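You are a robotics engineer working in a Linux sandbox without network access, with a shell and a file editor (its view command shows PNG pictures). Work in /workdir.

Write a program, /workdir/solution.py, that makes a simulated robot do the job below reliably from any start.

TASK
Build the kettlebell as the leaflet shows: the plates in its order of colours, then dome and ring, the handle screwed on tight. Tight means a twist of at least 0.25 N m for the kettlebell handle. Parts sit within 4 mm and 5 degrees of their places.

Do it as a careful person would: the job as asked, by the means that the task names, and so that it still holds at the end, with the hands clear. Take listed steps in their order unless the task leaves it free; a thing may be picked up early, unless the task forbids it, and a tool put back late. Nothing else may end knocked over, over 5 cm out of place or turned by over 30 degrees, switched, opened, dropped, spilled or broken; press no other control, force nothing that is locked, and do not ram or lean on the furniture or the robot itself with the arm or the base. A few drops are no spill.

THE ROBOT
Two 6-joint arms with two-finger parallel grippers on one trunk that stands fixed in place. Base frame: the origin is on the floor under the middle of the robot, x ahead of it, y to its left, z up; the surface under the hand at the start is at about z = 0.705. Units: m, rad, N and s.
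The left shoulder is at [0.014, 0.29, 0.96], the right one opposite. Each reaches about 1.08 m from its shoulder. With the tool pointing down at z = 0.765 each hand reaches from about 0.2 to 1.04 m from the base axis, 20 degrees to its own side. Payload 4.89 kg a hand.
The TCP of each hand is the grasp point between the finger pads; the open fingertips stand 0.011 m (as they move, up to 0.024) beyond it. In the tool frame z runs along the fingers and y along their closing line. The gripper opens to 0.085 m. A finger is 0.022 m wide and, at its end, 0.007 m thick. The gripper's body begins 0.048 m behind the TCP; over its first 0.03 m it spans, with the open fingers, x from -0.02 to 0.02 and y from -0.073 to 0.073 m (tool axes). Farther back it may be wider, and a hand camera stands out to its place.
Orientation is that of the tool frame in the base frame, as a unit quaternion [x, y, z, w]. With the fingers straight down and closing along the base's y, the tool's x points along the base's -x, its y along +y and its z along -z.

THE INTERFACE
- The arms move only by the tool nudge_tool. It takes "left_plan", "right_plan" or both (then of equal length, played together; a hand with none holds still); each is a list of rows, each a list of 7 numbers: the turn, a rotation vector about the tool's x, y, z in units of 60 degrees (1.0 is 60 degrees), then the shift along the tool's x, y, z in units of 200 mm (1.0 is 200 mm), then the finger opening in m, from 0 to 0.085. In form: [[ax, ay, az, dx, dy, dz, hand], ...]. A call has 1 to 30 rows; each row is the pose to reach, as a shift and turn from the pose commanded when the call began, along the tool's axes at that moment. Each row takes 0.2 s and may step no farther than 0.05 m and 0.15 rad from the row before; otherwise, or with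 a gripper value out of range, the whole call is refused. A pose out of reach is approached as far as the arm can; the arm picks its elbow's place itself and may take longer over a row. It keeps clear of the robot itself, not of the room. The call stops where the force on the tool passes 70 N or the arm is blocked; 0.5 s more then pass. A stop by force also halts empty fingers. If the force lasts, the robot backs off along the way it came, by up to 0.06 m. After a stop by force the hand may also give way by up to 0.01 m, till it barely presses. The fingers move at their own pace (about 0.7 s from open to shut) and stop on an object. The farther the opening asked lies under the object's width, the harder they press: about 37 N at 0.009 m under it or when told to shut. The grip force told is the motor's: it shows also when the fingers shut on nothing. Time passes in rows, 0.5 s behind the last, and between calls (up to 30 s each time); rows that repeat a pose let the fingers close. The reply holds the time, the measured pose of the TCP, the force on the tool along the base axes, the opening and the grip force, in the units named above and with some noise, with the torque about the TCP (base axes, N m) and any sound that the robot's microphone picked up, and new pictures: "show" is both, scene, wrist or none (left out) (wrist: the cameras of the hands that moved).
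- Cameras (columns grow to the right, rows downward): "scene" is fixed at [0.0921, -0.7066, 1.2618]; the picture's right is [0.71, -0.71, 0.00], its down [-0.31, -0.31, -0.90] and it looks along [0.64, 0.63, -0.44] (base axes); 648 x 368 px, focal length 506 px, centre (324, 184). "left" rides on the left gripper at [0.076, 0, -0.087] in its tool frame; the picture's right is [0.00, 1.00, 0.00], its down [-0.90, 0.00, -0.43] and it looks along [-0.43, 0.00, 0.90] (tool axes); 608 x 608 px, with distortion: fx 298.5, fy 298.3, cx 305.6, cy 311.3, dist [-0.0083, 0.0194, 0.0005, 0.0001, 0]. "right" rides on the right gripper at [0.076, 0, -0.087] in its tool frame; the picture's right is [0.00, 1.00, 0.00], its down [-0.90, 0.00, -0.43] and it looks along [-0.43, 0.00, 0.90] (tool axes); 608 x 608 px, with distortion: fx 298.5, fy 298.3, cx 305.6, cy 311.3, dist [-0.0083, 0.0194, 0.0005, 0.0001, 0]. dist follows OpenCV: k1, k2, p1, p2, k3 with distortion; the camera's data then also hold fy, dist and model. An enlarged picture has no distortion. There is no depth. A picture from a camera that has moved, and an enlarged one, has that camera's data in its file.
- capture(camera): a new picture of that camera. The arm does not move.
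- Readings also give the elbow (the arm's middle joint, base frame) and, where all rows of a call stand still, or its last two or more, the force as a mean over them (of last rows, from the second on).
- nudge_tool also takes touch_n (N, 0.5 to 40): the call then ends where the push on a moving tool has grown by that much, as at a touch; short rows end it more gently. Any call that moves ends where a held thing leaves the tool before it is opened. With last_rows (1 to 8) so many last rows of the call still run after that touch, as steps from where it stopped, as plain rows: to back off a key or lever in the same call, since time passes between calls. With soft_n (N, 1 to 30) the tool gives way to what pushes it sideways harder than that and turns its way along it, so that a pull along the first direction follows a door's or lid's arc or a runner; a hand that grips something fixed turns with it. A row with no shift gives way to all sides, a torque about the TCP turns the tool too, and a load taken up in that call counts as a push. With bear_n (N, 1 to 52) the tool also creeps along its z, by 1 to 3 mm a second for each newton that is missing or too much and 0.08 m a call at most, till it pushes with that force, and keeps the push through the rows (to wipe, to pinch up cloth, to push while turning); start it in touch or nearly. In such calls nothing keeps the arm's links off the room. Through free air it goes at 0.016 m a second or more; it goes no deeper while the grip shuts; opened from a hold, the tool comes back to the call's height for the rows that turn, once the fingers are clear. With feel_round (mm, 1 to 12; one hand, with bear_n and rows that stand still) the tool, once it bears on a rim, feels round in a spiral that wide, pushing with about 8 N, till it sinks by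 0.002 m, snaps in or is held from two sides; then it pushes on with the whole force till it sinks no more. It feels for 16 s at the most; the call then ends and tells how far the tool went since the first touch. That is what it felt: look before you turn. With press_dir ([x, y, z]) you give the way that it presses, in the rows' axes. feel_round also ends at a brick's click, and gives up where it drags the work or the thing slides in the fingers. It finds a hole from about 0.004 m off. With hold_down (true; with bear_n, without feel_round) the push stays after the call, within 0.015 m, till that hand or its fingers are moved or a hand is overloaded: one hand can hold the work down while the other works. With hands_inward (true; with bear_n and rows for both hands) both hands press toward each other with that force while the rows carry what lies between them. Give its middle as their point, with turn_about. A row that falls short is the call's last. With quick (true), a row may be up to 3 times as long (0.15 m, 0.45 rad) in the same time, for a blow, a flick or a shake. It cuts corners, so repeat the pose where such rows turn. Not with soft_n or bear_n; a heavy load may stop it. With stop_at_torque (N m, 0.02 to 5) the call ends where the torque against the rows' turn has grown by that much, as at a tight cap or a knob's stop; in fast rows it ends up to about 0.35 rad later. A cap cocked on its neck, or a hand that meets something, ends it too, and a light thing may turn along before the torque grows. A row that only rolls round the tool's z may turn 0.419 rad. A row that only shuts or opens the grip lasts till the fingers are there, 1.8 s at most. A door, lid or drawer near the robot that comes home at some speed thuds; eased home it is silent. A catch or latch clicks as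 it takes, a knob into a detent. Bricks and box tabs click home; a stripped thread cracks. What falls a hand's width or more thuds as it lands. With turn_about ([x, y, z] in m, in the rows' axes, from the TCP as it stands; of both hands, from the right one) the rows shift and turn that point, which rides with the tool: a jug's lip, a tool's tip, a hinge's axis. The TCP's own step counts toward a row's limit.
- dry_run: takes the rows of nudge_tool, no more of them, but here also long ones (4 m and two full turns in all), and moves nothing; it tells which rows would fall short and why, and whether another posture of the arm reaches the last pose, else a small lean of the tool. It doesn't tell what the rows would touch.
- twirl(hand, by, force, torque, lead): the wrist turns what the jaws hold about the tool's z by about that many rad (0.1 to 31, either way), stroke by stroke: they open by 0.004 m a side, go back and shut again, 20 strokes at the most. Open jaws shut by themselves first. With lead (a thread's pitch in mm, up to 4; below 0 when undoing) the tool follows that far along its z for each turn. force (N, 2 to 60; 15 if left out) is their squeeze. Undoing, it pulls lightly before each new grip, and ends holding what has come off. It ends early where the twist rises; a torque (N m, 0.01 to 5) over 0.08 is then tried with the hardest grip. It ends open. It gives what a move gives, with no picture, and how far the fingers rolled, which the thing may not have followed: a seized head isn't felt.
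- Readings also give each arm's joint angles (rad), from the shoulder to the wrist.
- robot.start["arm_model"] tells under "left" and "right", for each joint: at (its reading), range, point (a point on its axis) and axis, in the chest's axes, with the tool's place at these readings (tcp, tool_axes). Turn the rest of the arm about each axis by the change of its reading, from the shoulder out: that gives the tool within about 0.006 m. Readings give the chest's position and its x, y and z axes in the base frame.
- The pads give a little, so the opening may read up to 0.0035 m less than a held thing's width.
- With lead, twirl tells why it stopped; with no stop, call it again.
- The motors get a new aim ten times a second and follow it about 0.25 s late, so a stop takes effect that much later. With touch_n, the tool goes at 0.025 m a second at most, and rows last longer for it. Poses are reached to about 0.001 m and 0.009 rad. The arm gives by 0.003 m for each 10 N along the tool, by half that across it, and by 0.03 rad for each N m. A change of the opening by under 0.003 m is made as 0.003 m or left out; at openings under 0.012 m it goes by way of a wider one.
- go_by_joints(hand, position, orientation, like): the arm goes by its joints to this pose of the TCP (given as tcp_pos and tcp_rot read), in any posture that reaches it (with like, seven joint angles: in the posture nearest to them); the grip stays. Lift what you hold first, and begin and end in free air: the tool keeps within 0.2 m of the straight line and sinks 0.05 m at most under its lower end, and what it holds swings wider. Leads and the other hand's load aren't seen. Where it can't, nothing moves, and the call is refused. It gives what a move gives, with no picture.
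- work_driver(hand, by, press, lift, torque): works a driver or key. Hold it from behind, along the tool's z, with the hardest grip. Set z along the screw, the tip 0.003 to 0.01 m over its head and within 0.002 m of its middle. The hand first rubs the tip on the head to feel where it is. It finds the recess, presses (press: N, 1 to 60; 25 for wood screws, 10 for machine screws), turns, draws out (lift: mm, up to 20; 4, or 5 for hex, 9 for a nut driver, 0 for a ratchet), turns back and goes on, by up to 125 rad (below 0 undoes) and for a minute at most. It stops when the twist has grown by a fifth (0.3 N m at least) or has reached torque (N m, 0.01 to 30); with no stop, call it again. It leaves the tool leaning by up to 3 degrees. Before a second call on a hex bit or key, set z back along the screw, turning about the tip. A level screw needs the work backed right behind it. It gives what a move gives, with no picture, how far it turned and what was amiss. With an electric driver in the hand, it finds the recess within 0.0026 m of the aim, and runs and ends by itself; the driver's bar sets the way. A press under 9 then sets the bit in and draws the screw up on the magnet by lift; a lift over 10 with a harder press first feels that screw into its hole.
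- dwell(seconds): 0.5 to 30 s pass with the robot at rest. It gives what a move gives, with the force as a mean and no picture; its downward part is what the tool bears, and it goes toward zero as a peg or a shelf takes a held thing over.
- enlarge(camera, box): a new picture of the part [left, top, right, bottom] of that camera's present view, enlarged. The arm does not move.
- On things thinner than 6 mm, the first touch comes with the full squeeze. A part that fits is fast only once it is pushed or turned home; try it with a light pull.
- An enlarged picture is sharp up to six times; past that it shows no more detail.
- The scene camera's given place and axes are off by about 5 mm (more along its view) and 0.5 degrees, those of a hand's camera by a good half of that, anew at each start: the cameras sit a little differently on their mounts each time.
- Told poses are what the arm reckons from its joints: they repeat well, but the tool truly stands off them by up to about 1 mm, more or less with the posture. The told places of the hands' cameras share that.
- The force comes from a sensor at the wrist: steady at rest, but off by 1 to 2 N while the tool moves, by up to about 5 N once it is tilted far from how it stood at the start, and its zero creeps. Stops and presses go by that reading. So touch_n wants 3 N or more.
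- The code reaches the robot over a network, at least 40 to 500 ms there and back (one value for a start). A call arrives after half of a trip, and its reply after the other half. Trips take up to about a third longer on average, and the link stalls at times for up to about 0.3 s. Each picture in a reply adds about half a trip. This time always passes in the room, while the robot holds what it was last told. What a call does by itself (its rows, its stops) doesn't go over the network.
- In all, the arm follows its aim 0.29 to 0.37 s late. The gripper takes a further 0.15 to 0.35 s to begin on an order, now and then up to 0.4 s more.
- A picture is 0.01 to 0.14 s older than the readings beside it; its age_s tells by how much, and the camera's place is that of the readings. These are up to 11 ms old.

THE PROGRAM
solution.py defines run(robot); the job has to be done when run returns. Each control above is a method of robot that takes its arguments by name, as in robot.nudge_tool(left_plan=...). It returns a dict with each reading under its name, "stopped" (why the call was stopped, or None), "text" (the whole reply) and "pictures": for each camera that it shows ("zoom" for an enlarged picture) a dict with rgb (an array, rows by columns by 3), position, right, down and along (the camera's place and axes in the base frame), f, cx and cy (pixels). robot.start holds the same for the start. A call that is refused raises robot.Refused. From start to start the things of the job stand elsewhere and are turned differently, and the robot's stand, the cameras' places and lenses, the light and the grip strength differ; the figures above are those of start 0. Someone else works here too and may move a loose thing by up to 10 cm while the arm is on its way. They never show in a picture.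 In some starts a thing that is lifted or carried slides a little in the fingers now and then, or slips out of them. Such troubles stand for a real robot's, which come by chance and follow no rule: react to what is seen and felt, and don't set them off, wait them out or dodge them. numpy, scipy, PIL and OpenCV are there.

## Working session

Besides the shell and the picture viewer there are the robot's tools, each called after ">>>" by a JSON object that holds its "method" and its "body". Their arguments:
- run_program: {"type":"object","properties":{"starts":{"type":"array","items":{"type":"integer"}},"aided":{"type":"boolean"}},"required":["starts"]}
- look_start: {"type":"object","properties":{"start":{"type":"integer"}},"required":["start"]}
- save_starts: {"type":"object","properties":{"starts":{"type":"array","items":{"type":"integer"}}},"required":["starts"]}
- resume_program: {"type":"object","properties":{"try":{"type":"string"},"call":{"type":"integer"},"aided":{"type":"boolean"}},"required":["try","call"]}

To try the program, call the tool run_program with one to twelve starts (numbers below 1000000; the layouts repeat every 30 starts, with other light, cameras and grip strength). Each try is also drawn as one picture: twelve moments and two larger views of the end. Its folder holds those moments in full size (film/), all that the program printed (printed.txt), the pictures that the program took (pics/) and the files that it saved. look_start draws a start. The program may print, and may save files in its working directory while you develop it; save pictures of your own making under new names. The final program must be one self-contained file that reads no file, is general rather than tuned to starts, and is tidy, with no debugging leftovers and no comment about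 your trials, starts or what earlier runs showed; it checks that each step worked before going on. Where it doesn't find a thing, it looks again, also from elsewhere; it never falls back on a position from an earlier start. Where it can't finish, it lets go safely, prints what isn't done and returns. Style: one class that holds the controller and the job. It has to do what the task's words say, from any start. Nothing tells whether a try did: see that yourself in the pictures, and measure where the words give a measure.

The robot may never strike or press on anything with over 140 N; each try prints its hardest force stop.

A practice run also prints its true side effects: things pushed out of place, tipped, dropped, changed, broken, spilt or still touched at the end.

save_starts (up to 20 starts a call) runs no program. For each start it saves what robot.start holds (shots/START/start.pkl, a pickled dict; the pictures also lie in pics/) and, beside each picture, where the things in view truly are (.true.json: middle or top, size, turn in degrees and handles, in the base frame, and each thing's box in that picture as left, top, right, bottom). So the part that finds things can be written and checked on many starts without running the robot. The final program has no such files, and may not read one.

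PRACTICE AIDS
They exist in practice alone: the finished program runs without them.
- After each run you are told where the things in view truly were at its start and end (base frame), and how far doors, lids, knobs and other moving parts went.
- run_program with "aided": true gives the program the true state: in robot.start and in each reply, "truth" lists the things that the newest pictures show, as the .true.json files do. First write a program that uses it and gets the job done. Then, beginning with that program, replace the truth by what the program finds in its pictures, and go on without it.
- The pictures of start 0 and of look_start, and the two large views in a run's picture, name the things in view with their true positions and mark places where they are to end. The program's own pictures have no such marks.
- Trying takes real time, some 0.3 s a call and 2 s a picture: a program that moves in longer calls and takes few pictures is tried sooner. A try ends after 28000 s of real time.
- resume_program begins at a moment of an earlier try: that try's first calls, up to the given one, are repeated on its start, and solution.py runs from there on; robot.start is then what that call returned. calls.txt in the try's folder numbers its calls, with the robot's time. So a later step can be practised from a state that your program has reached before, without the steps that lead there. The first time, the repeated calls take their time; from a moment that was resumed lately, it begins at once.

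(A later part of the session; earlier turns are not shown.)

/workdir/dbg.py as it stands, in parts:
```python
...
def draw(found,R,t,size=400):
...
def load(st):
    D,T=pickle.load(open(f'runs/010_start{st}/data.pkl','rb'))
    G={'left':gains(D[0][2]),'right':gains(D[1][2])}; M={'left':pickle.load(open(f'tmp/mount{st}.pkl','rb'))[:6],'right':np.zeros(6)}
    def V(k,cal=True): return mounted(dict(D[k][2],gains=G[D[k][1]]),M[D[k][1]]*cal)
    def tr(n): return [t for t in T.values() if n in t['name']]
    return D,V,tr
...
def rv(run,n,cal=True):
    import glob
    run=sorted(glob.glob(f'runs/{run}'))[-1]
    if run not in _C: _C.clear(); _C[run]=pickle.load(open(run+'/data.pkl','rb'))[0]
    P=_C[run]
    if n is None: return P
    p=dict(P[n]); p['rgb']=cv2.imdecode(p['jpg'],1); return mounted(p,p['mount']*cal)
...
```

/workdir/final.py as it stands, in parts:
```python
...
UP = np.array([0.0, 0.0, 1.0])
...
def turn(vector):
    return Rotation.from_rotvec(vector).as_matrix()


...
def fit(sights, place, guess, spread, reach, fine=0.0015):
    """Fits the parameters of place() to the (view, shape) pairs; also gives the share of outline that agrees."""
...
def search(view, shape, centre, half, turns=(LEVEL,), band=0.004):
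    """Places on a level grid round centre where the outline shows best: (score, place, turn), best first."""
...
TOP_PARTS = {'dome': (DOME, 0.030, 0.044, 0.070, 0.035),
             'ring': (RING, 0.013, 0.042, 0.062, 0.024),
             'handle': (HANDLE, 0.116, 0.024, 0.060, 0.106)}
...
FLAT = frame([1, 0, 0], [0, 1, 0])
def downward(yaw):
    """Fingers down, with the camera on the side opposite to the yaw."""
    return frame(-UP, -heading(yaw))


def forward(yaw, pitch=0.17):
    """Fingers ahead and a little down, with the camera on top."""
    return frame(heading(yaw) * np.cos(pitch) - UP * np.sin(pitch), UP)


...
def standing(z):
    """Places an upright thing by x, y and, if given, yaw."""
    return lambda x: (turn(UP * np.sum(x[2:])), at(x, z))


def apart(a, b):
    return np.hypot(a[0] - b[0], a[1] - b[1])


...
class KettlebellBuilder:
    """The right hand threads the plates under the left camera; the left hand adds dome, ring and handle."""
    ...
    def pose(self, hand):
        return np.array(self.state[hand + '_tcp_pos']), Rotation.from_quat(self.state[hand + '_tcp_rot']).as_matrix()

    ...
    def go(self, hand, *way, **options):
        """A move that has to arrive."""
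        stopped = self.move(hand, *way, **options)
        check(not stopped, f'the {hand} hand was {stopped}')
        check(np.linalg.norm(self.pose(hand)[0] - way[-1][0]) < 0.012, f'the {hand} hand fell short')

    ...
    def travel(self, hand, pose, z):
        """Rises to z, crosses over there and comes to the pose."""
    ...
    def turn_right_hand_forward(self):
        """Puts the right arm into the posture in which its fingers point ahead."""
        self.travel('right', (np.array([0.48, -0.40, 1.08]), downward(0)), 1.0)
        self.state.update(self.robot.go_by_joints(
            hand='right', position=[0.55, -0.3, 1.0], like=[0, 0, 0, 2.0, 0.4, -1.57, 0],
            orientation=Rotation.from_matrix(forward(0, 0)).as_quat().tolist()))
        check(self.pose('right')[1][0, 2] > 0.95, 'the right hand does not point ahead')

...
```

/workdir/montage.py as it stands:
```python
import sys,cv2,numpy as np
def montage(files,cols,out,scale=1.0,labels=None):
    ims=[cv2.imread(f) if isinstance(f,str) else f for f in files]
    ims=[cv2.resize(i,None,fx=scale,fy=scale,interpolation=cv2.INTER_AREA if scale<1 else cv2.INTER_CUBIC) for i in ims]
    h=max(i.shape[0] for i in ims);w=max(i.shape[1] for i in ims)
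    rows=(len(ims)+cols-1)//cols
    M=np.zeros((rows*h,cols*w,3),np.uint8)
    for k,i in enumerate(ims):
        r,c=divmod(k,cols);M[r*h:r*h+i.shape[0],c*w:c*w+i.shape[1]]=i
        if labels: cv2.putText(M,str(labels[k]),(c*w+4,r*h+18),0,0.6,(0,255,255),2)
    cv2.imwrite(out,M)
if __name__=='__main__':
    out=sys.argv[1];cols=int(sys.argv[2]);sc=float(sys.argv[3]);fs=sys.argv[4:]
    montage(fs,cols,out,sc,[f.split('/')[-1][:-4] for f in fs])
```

```bash
cd /workdir; sed -n 162,186p runs/013_start18/log.txt | cut -c1-200; python3 - <<'EOF'
import pickle,numpy as np
np.set_printoptions(precision=3,suppress=True)
for r in ('013_start18','013_start25','013_start11','013_start5'):
    P,CK=pickle.load(open(f'runs/{r}/data.pkl','rb'))
    ks=sorted(CK)
    for k in ks[1:5]:
        b=pickle.loads(CK[k]); print(r,k,[(p['colour'][0],p['centre'][:2].round(3).tolist(),round(p['merit'],2)) for p in b['rack']])
EOF
```

```text
#58 capture right survey<survey_rack<choose_plate<take_plate<add_plate 
     search yellow [(0.57, [0.656, -0.142]), (0.54, [0.66, -0.146])]
     fit survey_rack yellow [ 0.6559 -0.1442 -0.0433] q=0.47
     fit survey_rack yellow [0.6296 0.0266 0.3797] q=0.21
     search green [(0.94, [0.656, -0.222]), (0.87, [0.66, -0.342])]
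     fit survey_rack green [ 0.6562 -0.2232 -0.0176] q=0.61
     fit survey_rack green [ 0.6555 -0.3418 -0.0118] q=0.53
     fit survey_rack green [ 0.6264 -0.2238  0.0458] q=0.39
     search blue [(0.91, [0.656, -0.306]), (0.61, [0.656, -0.106])]
     fit survey_rack blue [ 0.6526 -0.3044  0.001 ] q=0.61
     fit survey_rack blue [ 0.6527 -0.1089  0.0057] q=0.53
     fit survey_rack blue [ 0.6466 -0.3043 -0.0088] q=0.56
     search red [(0.63, [0.652, -0.186]), (0.63, [0.656, -0.178])]
     fit survey_rack red [ 0.6536 -0.1846 -0.0238] q=0.47
     fit survey_rack red [ 0.6874 -0.1683  0.0283] q=0.23
#59 [142] r travel<take_plate<add_plate p [ 0.4974 -0.341   0.9009] F [ 0.3 -0.1 -2.1] M [ 0.   -0.32  0.13] op 0.0237 q6 -0.047 
#60 [147] r ease<take_plate<add_plate p [ 0.5331 -0.3403  0.793 ] F [ 0.2 -0.4 -1.9] M [-0.02 -0.29  0.18] op 0.0237 q6 -0.038 
#61 enlarge right take_plate<add_plate 
     fit take_plate green [-0.0007  0.0014] q=0.92
#62 [151] r ease<take_plate<add_plate p [ 0.601  -0.3425  0.7826] F [-3.2 -0.5 -0.8] M [ 0.03 -0.35  0.26] op 0.0237 q6 -0.028 
#63 [152] r set_fingers<grasp<take_plate<add_plate p [ 0.6021 -0.3422  0.7828] F [-0.9  0.5 -1.9] M [ 0.05 -0.42  0.24] op 0.016 q6 -0.024 
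#64 [154] r take_plate<add_plate p [ 0.6014 -0.3429  0.8306] F [ 0.5 -0.3 -7. ] M [-0.01 -0.16  0.13] op 0.016 q6 -0.037 
#65 [156] r take_plate<add_plate p [ 0.6015 -0.3432  0.9606] F [ 0.2 -0.1 -7.2] M [ 0.   -0.2   0.11] op 0.016 q6 -0.023 
#66 [160] r add_plate p [ 0.574  -0.3435  0.9493] F [ 0.7 -0.2 -6.8] M [ 0.03 -0.16  0.13] op 0.016 q6 -1.567 
#67 enlarge left watch_rod<add_plate TRUTH plate0.127[0.625, -0.345, 0.949] y-81 t1
013_start18 28 [('y', [0.656, -0.261], np.float32(1.24)), ('y', [0.656, -0.145], np.float32(1.03)), ('g', [0.655, -0.341], np.float32(1.5)), ('g', [0.656, -0.223], np.float32(1.4)), ('b', [0.652, -0.304], np.float32(1.51)), ('b', [0.652, -0.109], np.float32(1.1)), ('b', [0.631, -0.304], np.float32(0.96)), ('r', [0.673, -0.177], np.float32(0.99))]
013_start18 48 [('y', [0.656, -0.145], np.float32(1.03)), ('g', [0.655, -0.341], np.float32(1.5)), ('g', [0.656, -0.223], np.float32(1.4)), ('b', [0.652, -0.304], np.float32(1.51)), ('b', [0.652, -0.109], np.float32(1.1)), ('b', [0.631, -0.304], np.float32(0.96)), ('r', [0.673, -0.177], np.float32(0.99))]
013_start18 56 []
013_start18 80 [('y', [0.656, -0.144], np.float32(1.03)), ('g', [0.656, -0.223], np.float32(1.55)), ('b', [0.653, -0.304], np.float32(1.52)), ('b', [0.653, -0.109], np.float32(1.14)), ('b', [0.647, -0.304], np.float32(0.98)), ('r', [0.654, -0.185], np.float32(1.1))]
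013_start25 36 [('y', [0.851, -0.316], np.float32(1.9)), ('y', [0.85, -0.19], np.float32(1.1)), ('y', [0.844, -0.316], np.float32(1.22)), ('g', [0.852, -0.275], np.float32(1.47)), ('g', [0.851, -0.392], np.float32(1.27)), ('b', [0.851, -0.355], np.float32(1.47)), ('b', [0.851, -0.161], np.float32(1.21)), ('b', [0.866, -0.357], np.float32(0.84)), ('r', [0.851, -0.235], np.float32(1.57))]
013_start25 56 [('y', [0.85, -0.19], np.float32(1.1)), ('y', [0.844, -0.316], np.float32(1.22)), ('g', [0.852, -0.275], np.float32(1.47)), ('g', [0.851, -0.392], np.float32(1.27)), ('b', [0.851, -0.355], np.float32(1.47)), ('b', [0.851, -0.161], np.float32(1.21)), ('b', [0.866, -0.357], np.float32(0.84)), ('r', [0.851, -0.235], np.float32(1.57))]
013_start25 76 [('y', [0.85, -0.19], np.float32(1.1)), ('y', [0.844, -0.316], np.float32(1.22)), ('g', [0.852, -0.275], np.float32(1.47)), ('b', [0.851, -0.355], np.float32(1.47)), ('b', [0.851, -0.161], np.float32(1.21)), ('b', [0.866, -0.357], np.float32(0.84)), ('r', [0.851, -0.235], np.float32(1.57))]
013_start25 100 [('y', [0.85, -0.19], np.float32(1.1)), ('y', [0.844, -0.316], np.float32(1.22)), ('g', [0.852, -0.275], np.float32(1.47)), ('b', [0.851, -0.355], np.float32(1.47)), ('b', [0.851, -0.161], np.float32(1.21)), ('r', [0.851, -0.235], np.float32(1.57))]
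013_start11 28 [('y', [0.763, -0.261], np.float32(1.34)), ('y', [0.761, -0.143], np.float32(1.03)), ('g', [0.755, -0.341], np.float32(1.71)), ('g', [0.759, -0.222], np.float32(1.43)), ('b', [0.757, -0.304], np.float32(1.73)), ('b', [0.763, -0.109], np.float32(1.27)), ('b', [0.739, -0.303], np.float32(1.11)), ('r', [0.762, -0.183], np.float32(1.26))]
013_start11 49 [('y', [0.761, -0.143], np.float32(1.03)), ('g', [0.755, -0.341], np.float32(1.71)), ('g', [0.759, -0.222], np.float32(1.43)), ('b', [0.757, -0.304], np.float32(1.73)), ('b', [0.763, -0.109], np.float32(1.27)), ('b', [0.739, -0.303], np.float32(1.11)), ('r', [0.762, -0.183], np.float32(1.26))]
013_start11 69 [('y', [0.761, -0.143], np.float32(1.03)), ('g', [0.759, -0.222], np.float32(1.43)), ('b', [0.757, -0.304], np.float32(1.73)), ('b', [0.763, -0.109], np.float32(1.27)), ('b', [0.739, -0.303], np.float32(1.11)), ('r', [0.762, -0.183], np.float32(1.26))]
013_start11 89 [('y', [0.761, -0.143], np.float32(1.03)), ('g', [0.759, -0.222], np.float32(1.43)), ('b', [0.763, -0.109], np.float32(1.27)), ('b', [0.739, -0.303], np.float32(1.11)), ('r', [0.762, -0.183], np.float32(1.26))]
013_start5 36 [('y', [0.81, -0.244], np.float32(1.74)), ('y', [0.819, -0.363], np.float32(1.78)), ('g', [0.815, -0.328], np.float32(1.22)), ('g', [0.823, -0.437], np.float32(1.13)), ('b', [0.805, -0.201], np.float32(1.22)), ('b', [0.821, -0.402], np.float32(1.37)), ('r', [0.814, -0.286], np.float32(1.66))]
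013_start5 57 [('y', [0.81, -0.244], np.float32(1.74)), ('g', [0.815, -0.328], np.float32(1.22)), ('g', [0.823, -0.437], np.float32(1.13)), ('b', [0.805, -0.201], np.float32(1.22)), ('b', [0.821, -0.402], np.float32(1.37)), ('r', [0.814, -0.286], np.float32(1.66))]
013_start5 77 [('y', [0.81, -0.244], np.float32(1.74)), ('g', [0.815, -0.328], np.float32(1.22)), ('b', [0.805, -0.201], np.float32(1.22)), ('b', [0.821, -0.402], np.float32(1.37)), ('r', [0.814, -0.286], np.float32(1.66))]
013_start5 99 [('y', [0.81, -0.244], np.float32(1.74)), ('g', [0.815, -0.328], np.float32(1.22)), ('b', [0.805, -0.201], np.float32(1.22)), ('r', [0.814, -0.286], np.float32(1.66))]
```

```bash
cd /workdir; cat final.py > solution.py; cat >> solution.py <<'EOF'

def run(robot):
    b = KettlebellBuilder(robot); b.turn_right_hand_forward()
    b.travel('left', (np.array([0.55, 0.45, 1.05]), downward(0)), 1.0)
    import re
    out=[]
    for name, Q in (('fwd', forward(0)), ('FLAT', FLAT)):
        b.go('right', (np.array([0.6, -0.2, 1.0]), Q))
        p, R = b.pose('right')
        for z in (0.72, 0.8, 0.9, 0.95):
            line=[]
            for y in (-0.45, -0.3, -0.2, -0.1, 0.0, 0.1, 0.2, 0.3):
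                pts = [np.array([0.62, y, z])] + [np.array([0.56 - 0.01 * k, y, z]) for k in range(28)]
                r = robot.dry_run(right_plan=[[0, 0, 0, *map(float, (q - p) @ R / 0.2), 0.04] for q in pts])
                out.append(r['text'])
                m = re.search(r'rows? (\d+)', r['text'])
                line.append('%.2f' % pts[int(m.group(1)) - 1][0] if m else 'ok')
            print(name, z, line)
    open('dry.txt','w').write('\n----\n'.join(out))
EOF
python3 -c "import solution"
```

```text
(no output)
```

>>> {"method": "run_program", "body": {"starts": [18]}}

```text
start 18: the program ran to its end; ended at 23 s after 69 calls; force stops 0; side effects: none; picture: runs/014_start18/film.png
truly, at the start (base frame, m): kettlebell foot middle [0.628, 0.068, 0.802], turned -102.0 degrees; weight plate middle [0.652, -0.108, 0.778], turned -90.0 degrees; weight plate middle [0.652, -0.147, 0.764], turned -90.0 degrees; weight plate middle [0.652, -0.186, 0.781], turned -90.0 degrees; weight plate middle [0.652, -0.225, 0.772], turned -90.0 degrees; weight plate middle [0.652, -0.264, 0.764], turned -90.0 degrees; weight plate middle [0.652, -0.303, 0.778], turned -90.0 degrees; weight plate middle [0.652, -0.342, 0.772], turned -90.0 degrees; kettlebell dome middle [0.691, 0.414, 0.724], turned -109.0 degrees; lock ring middle [0.615, 0.286, 0.715], turned -109.0 degrees; kettlebell handle middle [0.715, 0.284, 0.767], turned -109.0 degrees; plate tray middle [0.652, -0.225, 0.725], turned -90.0 degrees; handle tray middle [0.69, 0.335, 0.716], turned -109.0 degrees; coffee mill middle [0.79, -0.57, 0.788], turned -90.0 degrees; coffee mill drawer middle [0.768, -0.57, 0.737], slid to 0.0 (shut 0.0, open 0.075)
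truly, at the end (base frame, m): kettlebell foot middle [0.628, 0.068, 0.802], turned -102.0 degrees; weight plate middle [0.652, -0.108, 0.778], turned -90.0 degrees; weight plate middle [0.652, -0.147, 0.764], turned -90.0 degrees; weight plate middle [0.652, -0.186, 0.781], turned -90.0 degrees; weight plate middle [0.652, -0.225, 0.772], turned -90.0 degrees; weight plate middle [0.652, -0.264, 0.764], turned -90.0 degrees; weight plate middle [0.652, -0.303, 0.778], turned -90.0 degrees; weight plate middle [0.652, -0.342, 0.772], turned -90.0 degrees; kettlebell dome middle [0.691, 0.414, 0.724], turned -109.0 degrees; lock ring middle [0.615, 0.286, 0.715], turned -109.0 degrees; kettlebell handle middle [0.715, 0.284, 0.767], turned -109.0 degrees; plate tray middle [0.652, -0.225, 0.725], turned -90.0 degrees; handle tray middle [0.69, 0.335, 0.716], turned -109.0 degrees
truly, parts that move: coffee mill drawer slides from 0 (shut) to 75 (open) mm: 0 at the start, 0 to 0 on the way, 0 at the end; coffee mill crank turns from 0 (shut) to 360 (open) degrees: 0 at the start, 0 to 0 on the way, 0 at the end
fwd 0.72 ['0.50', '0.45', '0.45', '0.45', '0.46', '0.46', '0.46', '0.46']
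fwd 0.8 ['0.46', '0.43', '0.38', '0.37', '0.37', '0.36', '0.43', '0.44']
fwd 0.9 ['0.48', '0.44', 'ok', 'ok', 'ok', 'ok', '0.45', '0.48']
fwd 0.95 ['0.47', '0.45', 'ok', 'ok', 'ok', 'ok', '0.45', '0.48']
FLAT 0.72 ['0.54', '0.47', '0.45', '0.45', '0.45', '0.45', '0.48', '0.54']
FLAT 0.8 ['0.49', '0.45', '0.45', '0.45', '0.45', '0.45', '0.48', '0.54']
FLAT 0.9 ['0.48', '0.45', 'ok', '0.31', '0.37', '0.43', '0.49', '0.54']
FLAT 0.95 ['0.49', '0.45', 'ok', '0.31', '0.37', '0.43', '0.49', '0.54']
```

```bash
cd /workdir; ls runs | tail -3; head -c 900 runs/014_start18/dry.txt; echo; grep -c . job.py; cat runs/013_start26/printed.txt; awk '/==== screw_handle/{c++} c==1' runs/013_start26/log.txt | cut -c1-210 | head -24
```

```text
013_start7
013_start9
014_start18
right hand would fall short: row 8, 9, 10, 11, 12, 13, 14, 15, 16, 17, 18, 19, 20, 21, 22, 23, 24, 25, 26, 27, 28, 29 (row 8: the arm would meet the robot's body; short by 0.011 m and 0.0 rad; no clear posture reaches the last pose from here)
----
right hand would fall short: row 13, 14, 15, 16, 17, 18, 19, 20, 21, 22, 23, 24, 25, 26, 27, 28, 29 (row 13: the arm would meet the robot's body; short by 0.011 m and 0.0 rad; no clear posture reaches the last pose from here)
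----
right hand would fall short: row 13, 14, 15, 16, 17, 18, 19, 20, 21, 22, 23, 24, 25, 26, 27, 28, 29 (row 13: the arm would meet the robot's body; short by 0.013 m and 0.0 rad; no clear posture reaches the last pose from here)
----
right hand would fall short: row 13, 14, 15, 16, 17, 18, 19, 20, 21, 22, 23, 24, 25, 26, 27, 28, 29 (row 13: the arm would meet the robot's body; short by 0.013 m and 0.0 rad; no clear postu
572
The leaflet shows: yellow, green, blue, red, blue, green, yellow
The handle is tight at 0.52 N m after 4.0 turns.
==== screw_handle() after call 225; rod [ 0.7113 -0.0345  0.    ] mounts [-1.6  0.3 -2.7  2.2  3.5 -0.1] [ 2.8 -0.   0.9  1.1  1.9 -0. ]
#226 [496] l twist<screw_handle p [ 0.7118 -0.0343  0.9936] F [-3.7 -3.3  0.3] M [-0.08  0.4   0.06] op 0.0235 q6 -2.548 
#227 [499] l set_fingers<screw_handle p [ 0.7116 -0.0342  0.9936] F [ 0.3  0.3 -0.9] M [-0.04  0.02  0.01] op 0.06 q6 -2.548 
#228 [505] l screw_handle p [ 0.7136 -0.0324  1.0334] F [-0.1  0.8 -0.2] M [-0.1  -0.02  0.  ] op 0.06 q6 0.592 
#229 [508] l ease<screw_handle p [ 0.7116 -0.0334  0.9932] F [-0.3  0.4  0.6] M [-0.05 -0.03  0.02] op 0.06 q6 0.59 
#230 [510] l set_fingers<grasp<screw_handle p [ 0.7116 -0.034   0.9935] F [ 0.4 -1.7  0.1] M [-0.13 -0.03  0.02] op 0.0235 q6 0.59 
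#231 [514] l twist<screw_handle p [ 0.712  -0.0339  0.9923] F [ 2.4 -2.   7.7] M [-0.13  0.24  0.06] op 0.0235 q6 -2.545 
#232 [516] l set_fingers<screw_handle p [ 0.7121 -0.0339  0.9923] F [-0.2  0.1  0.7] M [-0.01 -0.03  0.01] op 0.06 q6 -2.545 
#233 [523] l screw_handle p [ 0.7114 -0.0334  1.0316] F [-0.1  0.3 -0.7] M [-0.04 -0.01  0.  ] op 0.06 q6 0.6 
#234 [526] l ease<screw_handle p [ 0.7115 -0.0332  0.9929] F [-0.4  0.3 -0.4] M [-0.03 -0.06  0.01] op 0.06 q6 0.597 
#235 [528] l set_fingers<grasp<screw_handle p [ 0.7115 -0.0339  0.9932] F [ 0.5 -1.8  0. ] M [-0.13 -0.06  0.01] op 0.0235 q6 0.597 
#236 [532] l twist<screw_handle p [ 0.712  -0.0338  0.9923] F [ 2.5 -2.6  6.7] M [0.08 0.1  0.06] op 0.0235 q6 -2.548 
#237 [534] l set_fingers<screw_handle p [ 0.7121 -0.0339  0.9923] F [ 0.2  0.1 -0.2] M [-0.01  0.02  0.03] op 0.06 q6 -2.548 
#238 [540] l screw_handle p [ 0.7112 -0.0327  1.0307] F [ 0.4  0.3 -0.4] M [-0.04  0.06  0.  ] op 0.06 q6 0.593 
#239 [543] l ease<screw_handle p [ 0.7118 -0.0337  0.9921] F [ 0.5  0.6 -0.3] M [-0.09  0.08  0.02] op 0.06 q6 0.59 
#240 [545] l set_fingers<grasp<screw_handle p [ 0.7119 -0.034   0.9921] F [ 0.7 -0.2  0.3] M [-0.13  0.06  0.03] op 0.0235 q6 0.59 
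#241 [549] l twist<screw_handle p [ 0.7119 -0.034   0.9911] F [-0.4 -0.3  5.7] M [0.04 0.   0.06] op 0.0235 q6 -2.548 
#242 [551] l set_fingers<screw_handle p [ 0.7119 -0.034   0.9911] F [-0.2 -0.1  0.3] M [ 0.02 -0.03  0.02] op 0.06 q6 -2.548 
#243 [558] l screw_handle p [ 0.7111 -0.033   1.0304] F [-0.5  0.1 -0.3] M [ 0.   -0.07  0.  ] op 0.06 q6 0.59 
#244 [561] l ease<screw_handle p [ 0.7118 -0.0337  0.9911] F [ 0.5 -0.5 -0.2] M [0.09 0.06 0.02] op 0.06 q6 0.599 
#245 [563] l set_fingers<grasp<screw_handle p [ 0.7119 -0.0341  0.9913] F [ 0.6 -2.1  0. ] M [0.04 0.01 0.02] op 0.0235 q6 0.599 
#246 [567] l twist<screw_handle p [ 0.7118 -0.0338  0.9903] F [ 0.5 -0.7  6. ] M [-0.03  0.08  0.06] op 0.0235 q6 -2.55 
#247 [569] l set_fingers<screw_handle p [ 0.7118 -0.0338  0.9903] F [0.4 0.4 0.2] M [-0.05  0.04  0.01] op 0.06 q6 -2.55 
#248 [576] l screw_handle p [ 0.712  -0.0336  1.0298] F [ 0.2  0.5 -0.5] M [-0.08  0.03  0.01] op 0.06 q6 0.588 
```

```bash
cd /workdir; cat > t12.py <<'EOF'
from dbg import *
import final as F, glob, sys
from multiprocessing import Pool
def one(run):
    run=run[5:]; P=rv(run,None); out=[]
    for k,p in P.items():
        if 'survey_parts' not in p['where'] and 'find_stack' not in p['where']: continue
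        v=rv(run,k); v['rgb']=v['rgb'][:350]
        names={'foot':(F.FOOT,F.TABLE)} if 'find_stack' in p['where'] else {n:(F.TOP_PARTS[n][0],F.TRAY) for n in F.TOP_PARTS}
        for n,(shape,z) in names.items():
            tr=[t for t in p['truth'] if t['name'].endswith(n)]
            c=np.array(tr[0]['centre']) if tr else np.zeros(3)
            turns=[turn(UP*a) for a in np.radians(np.arange(0,180,10) if n=='handle' else [0])]
            good=bad=0
            for score,place,R in search(v,shape,np.array([0.75,0.25 if n!='foot' else 0.05,z]),(0.25,0.3),turns)[:8]:
                f,q,_=fit([(v,shape)],F.standing(z),[*place[:2],np.arctan2(R[1,0],R[0,0])],[0.01,0.01,0.1],0.006,0.003)
                if F.apart(f,c)<0.015: good=max(good,score+q)
                elif p['rod'] is None or F.apart(f,p['rod'])>0.08: bad=max(bad,score+q)
            out.append((n,good if c[2]<0.81 else -1,bad))
        if len(out)>9: break
    return run,out
with Pool(6) as pool:
    for run,out in pool.map(one,[r for r in sorted(glob.glob('runs/01[23]*'))]):
        if out: print(run,' '.join(f'{n[0]}:{g:.2f}/{b:.2f}' for n,g,b in out))
EOF
nproc; time python3 t12.py
```

```text
2
012_start2 f:1.94/0.75 d:1.70/0.95 r:1.76/0.74 h:1.38/0.98 d:-1.00/0.93 r:1.80/0.91 h:1.40/0.93 d:-1.00/1.01 r:-1.00/0.78 h:1.34/0.89
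012_start23 f:1.87/1.47 d:1.92/0.74 r:1.62/0.64 h:1.52/0.99 d:-1.00/0.79 r:1.68/0.65 h:1.58/0.98 d:-1.00/0.80 r:-1.00/0.65 h:1.56/0.97
012_start27 f:1.86/0.75 d:1.58/0.82 r:1.66/0.93 h:1.36/0.85 d:-1.00/0.98 r:1.64/0.88 h:1.37/0.92 d:-1.00/0.84 r:-1.00/0.90 h:1.38/0.90
012_start9 f:1.77/0.81
013_start11 f:1.81/0.90 d:1.99/0.81 r:1.63/0.80 h:1.59/0.84 d:1.99/0.87 r:1.73/0.64 h:1.53/0.88 d:-1.00/0.84 r:1.71/0.67 h:1.50/0.88
013_start13 f:1.90/1.49 d:1.99/0.70 r:1.74/0.59 h:1.48/0.90 d:1.99/0.73 r:1.71/0.60 h:1.50/0.83 d:-1.00/0.67 r:1.74/0.58 h:1.50/0.84
013_start18 f:1.90/0.74 d:1.99/0.84 r:1.52/0.72 h:1.51/0.97
013_start25 f:1.85/1.48 d:2.00/0.76 r:1.61/0.58 h:0.00/0.94 d:2.00/0.76 r:1.62/0.90 h:0.00/0.95 d:-1.00/0.81 r:1.61/0.94 h:0.00/0.95
013_start26 f:1.83/1.41 d:1.88/0.84 r:1.81/0.79 h:1.23/0.87 d:1.86/0.82 r:1.78/0.69 h:1.27/0.00 d:-1.00/0.83 r:1.77/0.74 h:1.29/0.88
013_start29 f:1.80/1.29 d:1.97/0.84 r:1.66/0.59 h:1.58/0.97 d:1.98/0.78 r:1.66/0.59 h:1.60/0.98 d:-1.00/0.80 r:1.73/0.61 h:1.60/0.96
013_start5 f:1.99/1.58 d:2.00/0.76 r:1.81/0.64 h:1.01/0.92 d:2.00/0.74 r:1.72/0.79 h:1.07/0.92 d:-1.00/0.78 r:1.77/0.78 h:1.09/0.93
real	2m8.731s
user	3m8.253s
sys	0m1.262s
```

```bash
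cd /workdir; cat > t13.py <<'EOF'
from dbg import *
import final as F, glob, sys
ims=[];lab=[]
for run in ['013_start5','013_start26','012_start27','012_start2','013_start29','012_start23']:
    P=rv(run,None)
    k=[k for k,p in P.items() if 'survey_parts' in p['where']][-1]; p=P[k]
    v=rv(run,k); v['rgb']=v['rgb'][:350]
    tr=[t for t in p['truth'] if t['name'].endswith('handle')][0]; c=np.array(tr['centre'])
    shape=F.HANDLE; z=F.TRAY
    turns=[turn(UP*a) for a in np.radians(np.arange(0,180,10))]
    res={}
    for score,place,R in search(v,shape,np.array([0.75,0.25,z]),(0.25,0.3),turns)[:8]:
        f,q,found=fit([(v,shape)],F.standing(z),[*place[:2],np.arctan2(R[1,0],R[0,0])],[0.01,0.01,0.1],0.006,0.003)
        key=F.apart(f,c)<0.015
        if (key or F.apart(f,p['rod'])>0.08) and score+q>res.get(key,[0])[0]: res[key]=(score+q,score,q,f,found)
    for key in (True,False):
        if key in res:
            m,score,q,f,found=res[key]
            im=draw(found,*F.standing(z)(f),size=280)[0]; o=np.zeros((280,280,3),np.uint8); o[:im.shape[0],:im.shape[1]]=im[:280,:280]
            ims.append(o); lab.append(f'{run[-7:]} {key} {score:.2f} {q:.2f}')
montage(ims,6,'tmp/a.png',1,lab)
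EOF
python3 t13.py
```

```text
(no output)
```

View /workdir/tmp/a.png

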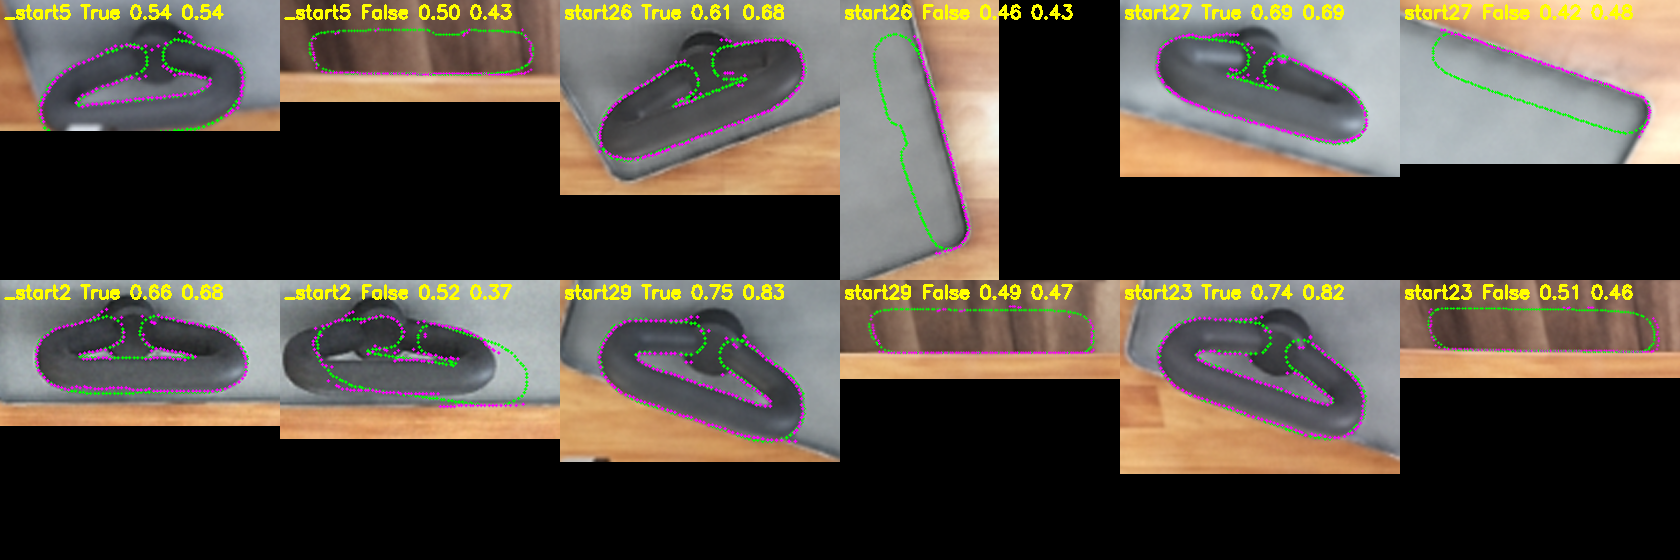

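```bash
cd /workdir; grep -h "fit seated" runs/01[23]*/log.txt | awk '{print $3,$NF}' | sort | uniq -c | awk '{printf "%s %s x%s; ",$2,$3,$1}'; echo; echo; grep -h "fit centre_plate" runs/01[23]*/log.txt | awk '{print $NF}' | sort | uniq -c | awk '{printf "%s x%s; ",$2,$1}'; echo; echo; grep -h "fit watch_rod" runs/01[23]*/log.txt | awk '{print $NF}' | sort | uniq -c | awk '{printf "%s x%s; ",$2,$1}'; echo; echo;  grep -h "fit tip_seen" runs/01[23]*/log.txt | awk '{print $NF}' | sort | uniq -c | awk '{printf "%s x%s; ",$2,$1}'; echo; grep -h "fit take_plate" runs/01[23]*/log.txt | awk '{print $NF}' | sort | uniq -c | awk '{printf "%s x%s; ",$2,$1}'; echo; grep -h -A1 "lower_on_rod<add_handle" runs/013*/log.txt | grep lower_on | cut -c1-150; grep -h "lower_on_rod<add_cap" runs/013*/log.txt | cut -c1-150
```

```text
blue q=0.00 x7; blue q=0.93 x1; blue q=0.96 x1; blue q=0.97 x1; blue q=1.00 x10; dark q=1.00 x6; green q=0.00 x1; green q=1.00 x13; orange q=0.00 x1; orange q=0.99 x1; orange q=1.00 x5; red q=0.89 x1; red q=0.91 x1; red q=0.96 x1; red q=1.00 x4; yellow q=0.97 x1; yellow q=1.00 x12; 

q=0.58 x1; q=0.66 x1; q=0.71 x2; q=0.72 x1; q=0.73 x3; q=0.76 x1; q=0.77 x1; q=0.78 x3; q=0.79 x2; q=0.80 x5; q=0.81 x3; q=0.82 x7; q=0.83 x9; q=0.84 x4; q=0.86 x9; q=0.87 x3; q=0.88 x5; q=0.89 x11; q=0.90 x3; q=0.91 x4; q=0.92 x8; q=0.93 x35; q=0.94 x16; q=0.95 x1; q=0.97 x1; 

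q=0.68 x1; q=0.69 x2; q=0.70 x3; q=0.71 x2; q=0.72 x1; q=0.89 x1; q=0.91 x2; q=0.93 x4; q=0.99 x2; q=1.00 x80; 

q=0.62 x1; q=0.64 x1; q=0.67 x2; q=0.68 x3; q=0.70 x2; q=0.72 x1; q=0.73 x1; q=0.75 x1; q=0.76 x1; q=0.77 x1; q=0.79 x2; q=0.80 x3; q=0.81 x4; q=0.83 x2; q=0.84 x1; q=0.85 x1; q=0.86 x4; q=0.87 x5; q=0.88 x3; q=0.89 x1; q=0.90 x1; q=0.91 x4; q=0.92 x4; q=0.93 x2; q=0.94 x2; q=0.95 x3; q=0.97 x8; q=0.98 x5; q=0.99 x13; q=1.00 x83; 
q=0.00 x1; q=0.02 x1; q=0.06 x1; q=0.65 x1; q=0.69 x1; q=0.71 x1; q=0.76 x1; q=0.80 x1; q=0.81 x4; q=0.83 x1; q=0.84 x2; q=0.85 x4; q=0.86 x6; q=0.87 x5; q=0.88 x5; q=0.89 x6; q=0.90 x3; q=0.91 x2; q=0.92 x3; q=0.93 x4; q=0.94 x8; q=0.95 x2; q=0.96 x5; q=0.98 x1; q=0.99 x1; q=1.00 x1; 
#251 [525] l lower_on_rod<add_handle p [0.7345 0.0627 0.9948] F [ 0.  -0.6 -4.1] M [0.02 0.03 0.04] op 0.0235 q6 2.082 >> stopped in row 3 (left hand)
#252 [486] l lower_on_rod<add_handle p [ 0.6825 -0.0018  1.002 ] F [ 3.   1.2 -5. ] M [-0.06 -0.07  0.02] op 0.0236 q6 2.183 >> stopped in row 3 (left
#225 [490] l lower_on_rod<add_handle p [ 0.7118 -0.0335  0.9951] F [-2.4 -2.4 -7.3] M [-0.02 -0.07  0.02] op 0.0235 q6 2.217 >> stopped in row 3 (left
#241 [526] l lower_on_rod<add_handle p [ 0.7463 -0.0494  0.9996] F [-2.3 -1.5 -4.4] M [ 0.03 -0.07  0.  ] op 0.0236 q6 2.204 >> stopped in row 3 (left
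#232 [509] l lower_on_rod<add_handle p [ 0.7668 -0.016   0.9944] F [-0.6 -0.2 -5.6] M [-0.01 -0.06  0.01] op 0.0237 q6 2.166 >> stopped in row 3 (left
#197 [405] l lower_on_rod<add_cap p [0.7354 0.0619 0.8743] F [ 0.6 -0.5 -1.2] M [0.11 0.09 0.  ] op 0.044 q6 1.874 >> stopped in row 5 (left hand): th
#232 [484] l lower_on_rod<add_cap p [0.7342 0.0633 0.8923] F [ 0.4 -0.6  1.5] M [0.1  0.1  0.03] op 0.042 q6 1.883 >> stopped in row 4 (left hand): th
#213 [405] l lower_on_rod<add_cap p [ 0.683  -0.0017  0.8746] F [-0.4  0.4 -2.6] M [-0.04  0.02  0.02] op 0.0441 q6 1.988 >> stopped in row 5 (left ha
#233 [447] l lower_on_rod<add_cap p [0.6824 0.0001 0.8929] F [-0.3  0.2  0.7] M [-0.02 -0.03  0.02] op 0.042 q6 1.99 >> stopped in row 4 (left hand): 
#204 [466] l lower_on_rod<add_cap p [0.7941 0.0418 0.8749] F [-1.4  0.6 -2.2] M [-0.11 -0.16  0.03] op 0.0436 q6 1.88 >> stopped in row 5 (left hand):
#224 [513] l lower_on_rod<add_cap p [0.7942 0.0434 0.8925] F [-0.9 -0.3  1. ] M [ 0.   -0.18  0.02] op 0.042 q6 1.885 >> stopped in row 4 (left hand):
#187 [407] l lower_on_rod<add_cap p [ 0.7121 -0.0352  0.8781] F [-0.3  0.4 -2.7] M [-0.11 -0.11  0.03] op 0.044 q6 2.011 >> stopped in row 5 (left han
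#207 [451] l lower_on_rod<add_cap p [ 0.7119 -0.0344  0.8933] F [-0.2  0.6  0.9] M [-0.09 -0.07  0.02] op 0.042 q6 2.019 >> stopped in row 4 (left han
#202 [439] l lower_on_rod<add_cap p [ 0.7475 -0.052   0.8768] F [ 0.3 -0.1 -2. ] M [-0.02  0.09  0.  ] op 0.044 q6 2.012 >> stopped in row 5 (left han
#222 [482] l lower_on_rod<add_cap p [ 0.7459 -0.0494  0.893 ] F [ 0.9 -0.8  0.5] M [ 0.    0.   -0.01] op 0.042 q6 2.005 >> stopped in row 4 (left han
#194 [426] l lower_on_rod<add_cap p [ 0.7672 -0.0167  0.8794] F [ 0.5 -0.6 -4.4] M [0.06 0.1  0.01] op 0.0435 q6 1.965 >> stopped in row 5 (left hand)
#214 [468] l lower_on_rod<add_cap p [ 0.7668 -0.0141  0.8933] F [-0.3 -0.2  0.8] M [ 0.04 -0.07 -0.01] op 0.0419 q6 1.957 >> stopped in row 4 (left ha
```

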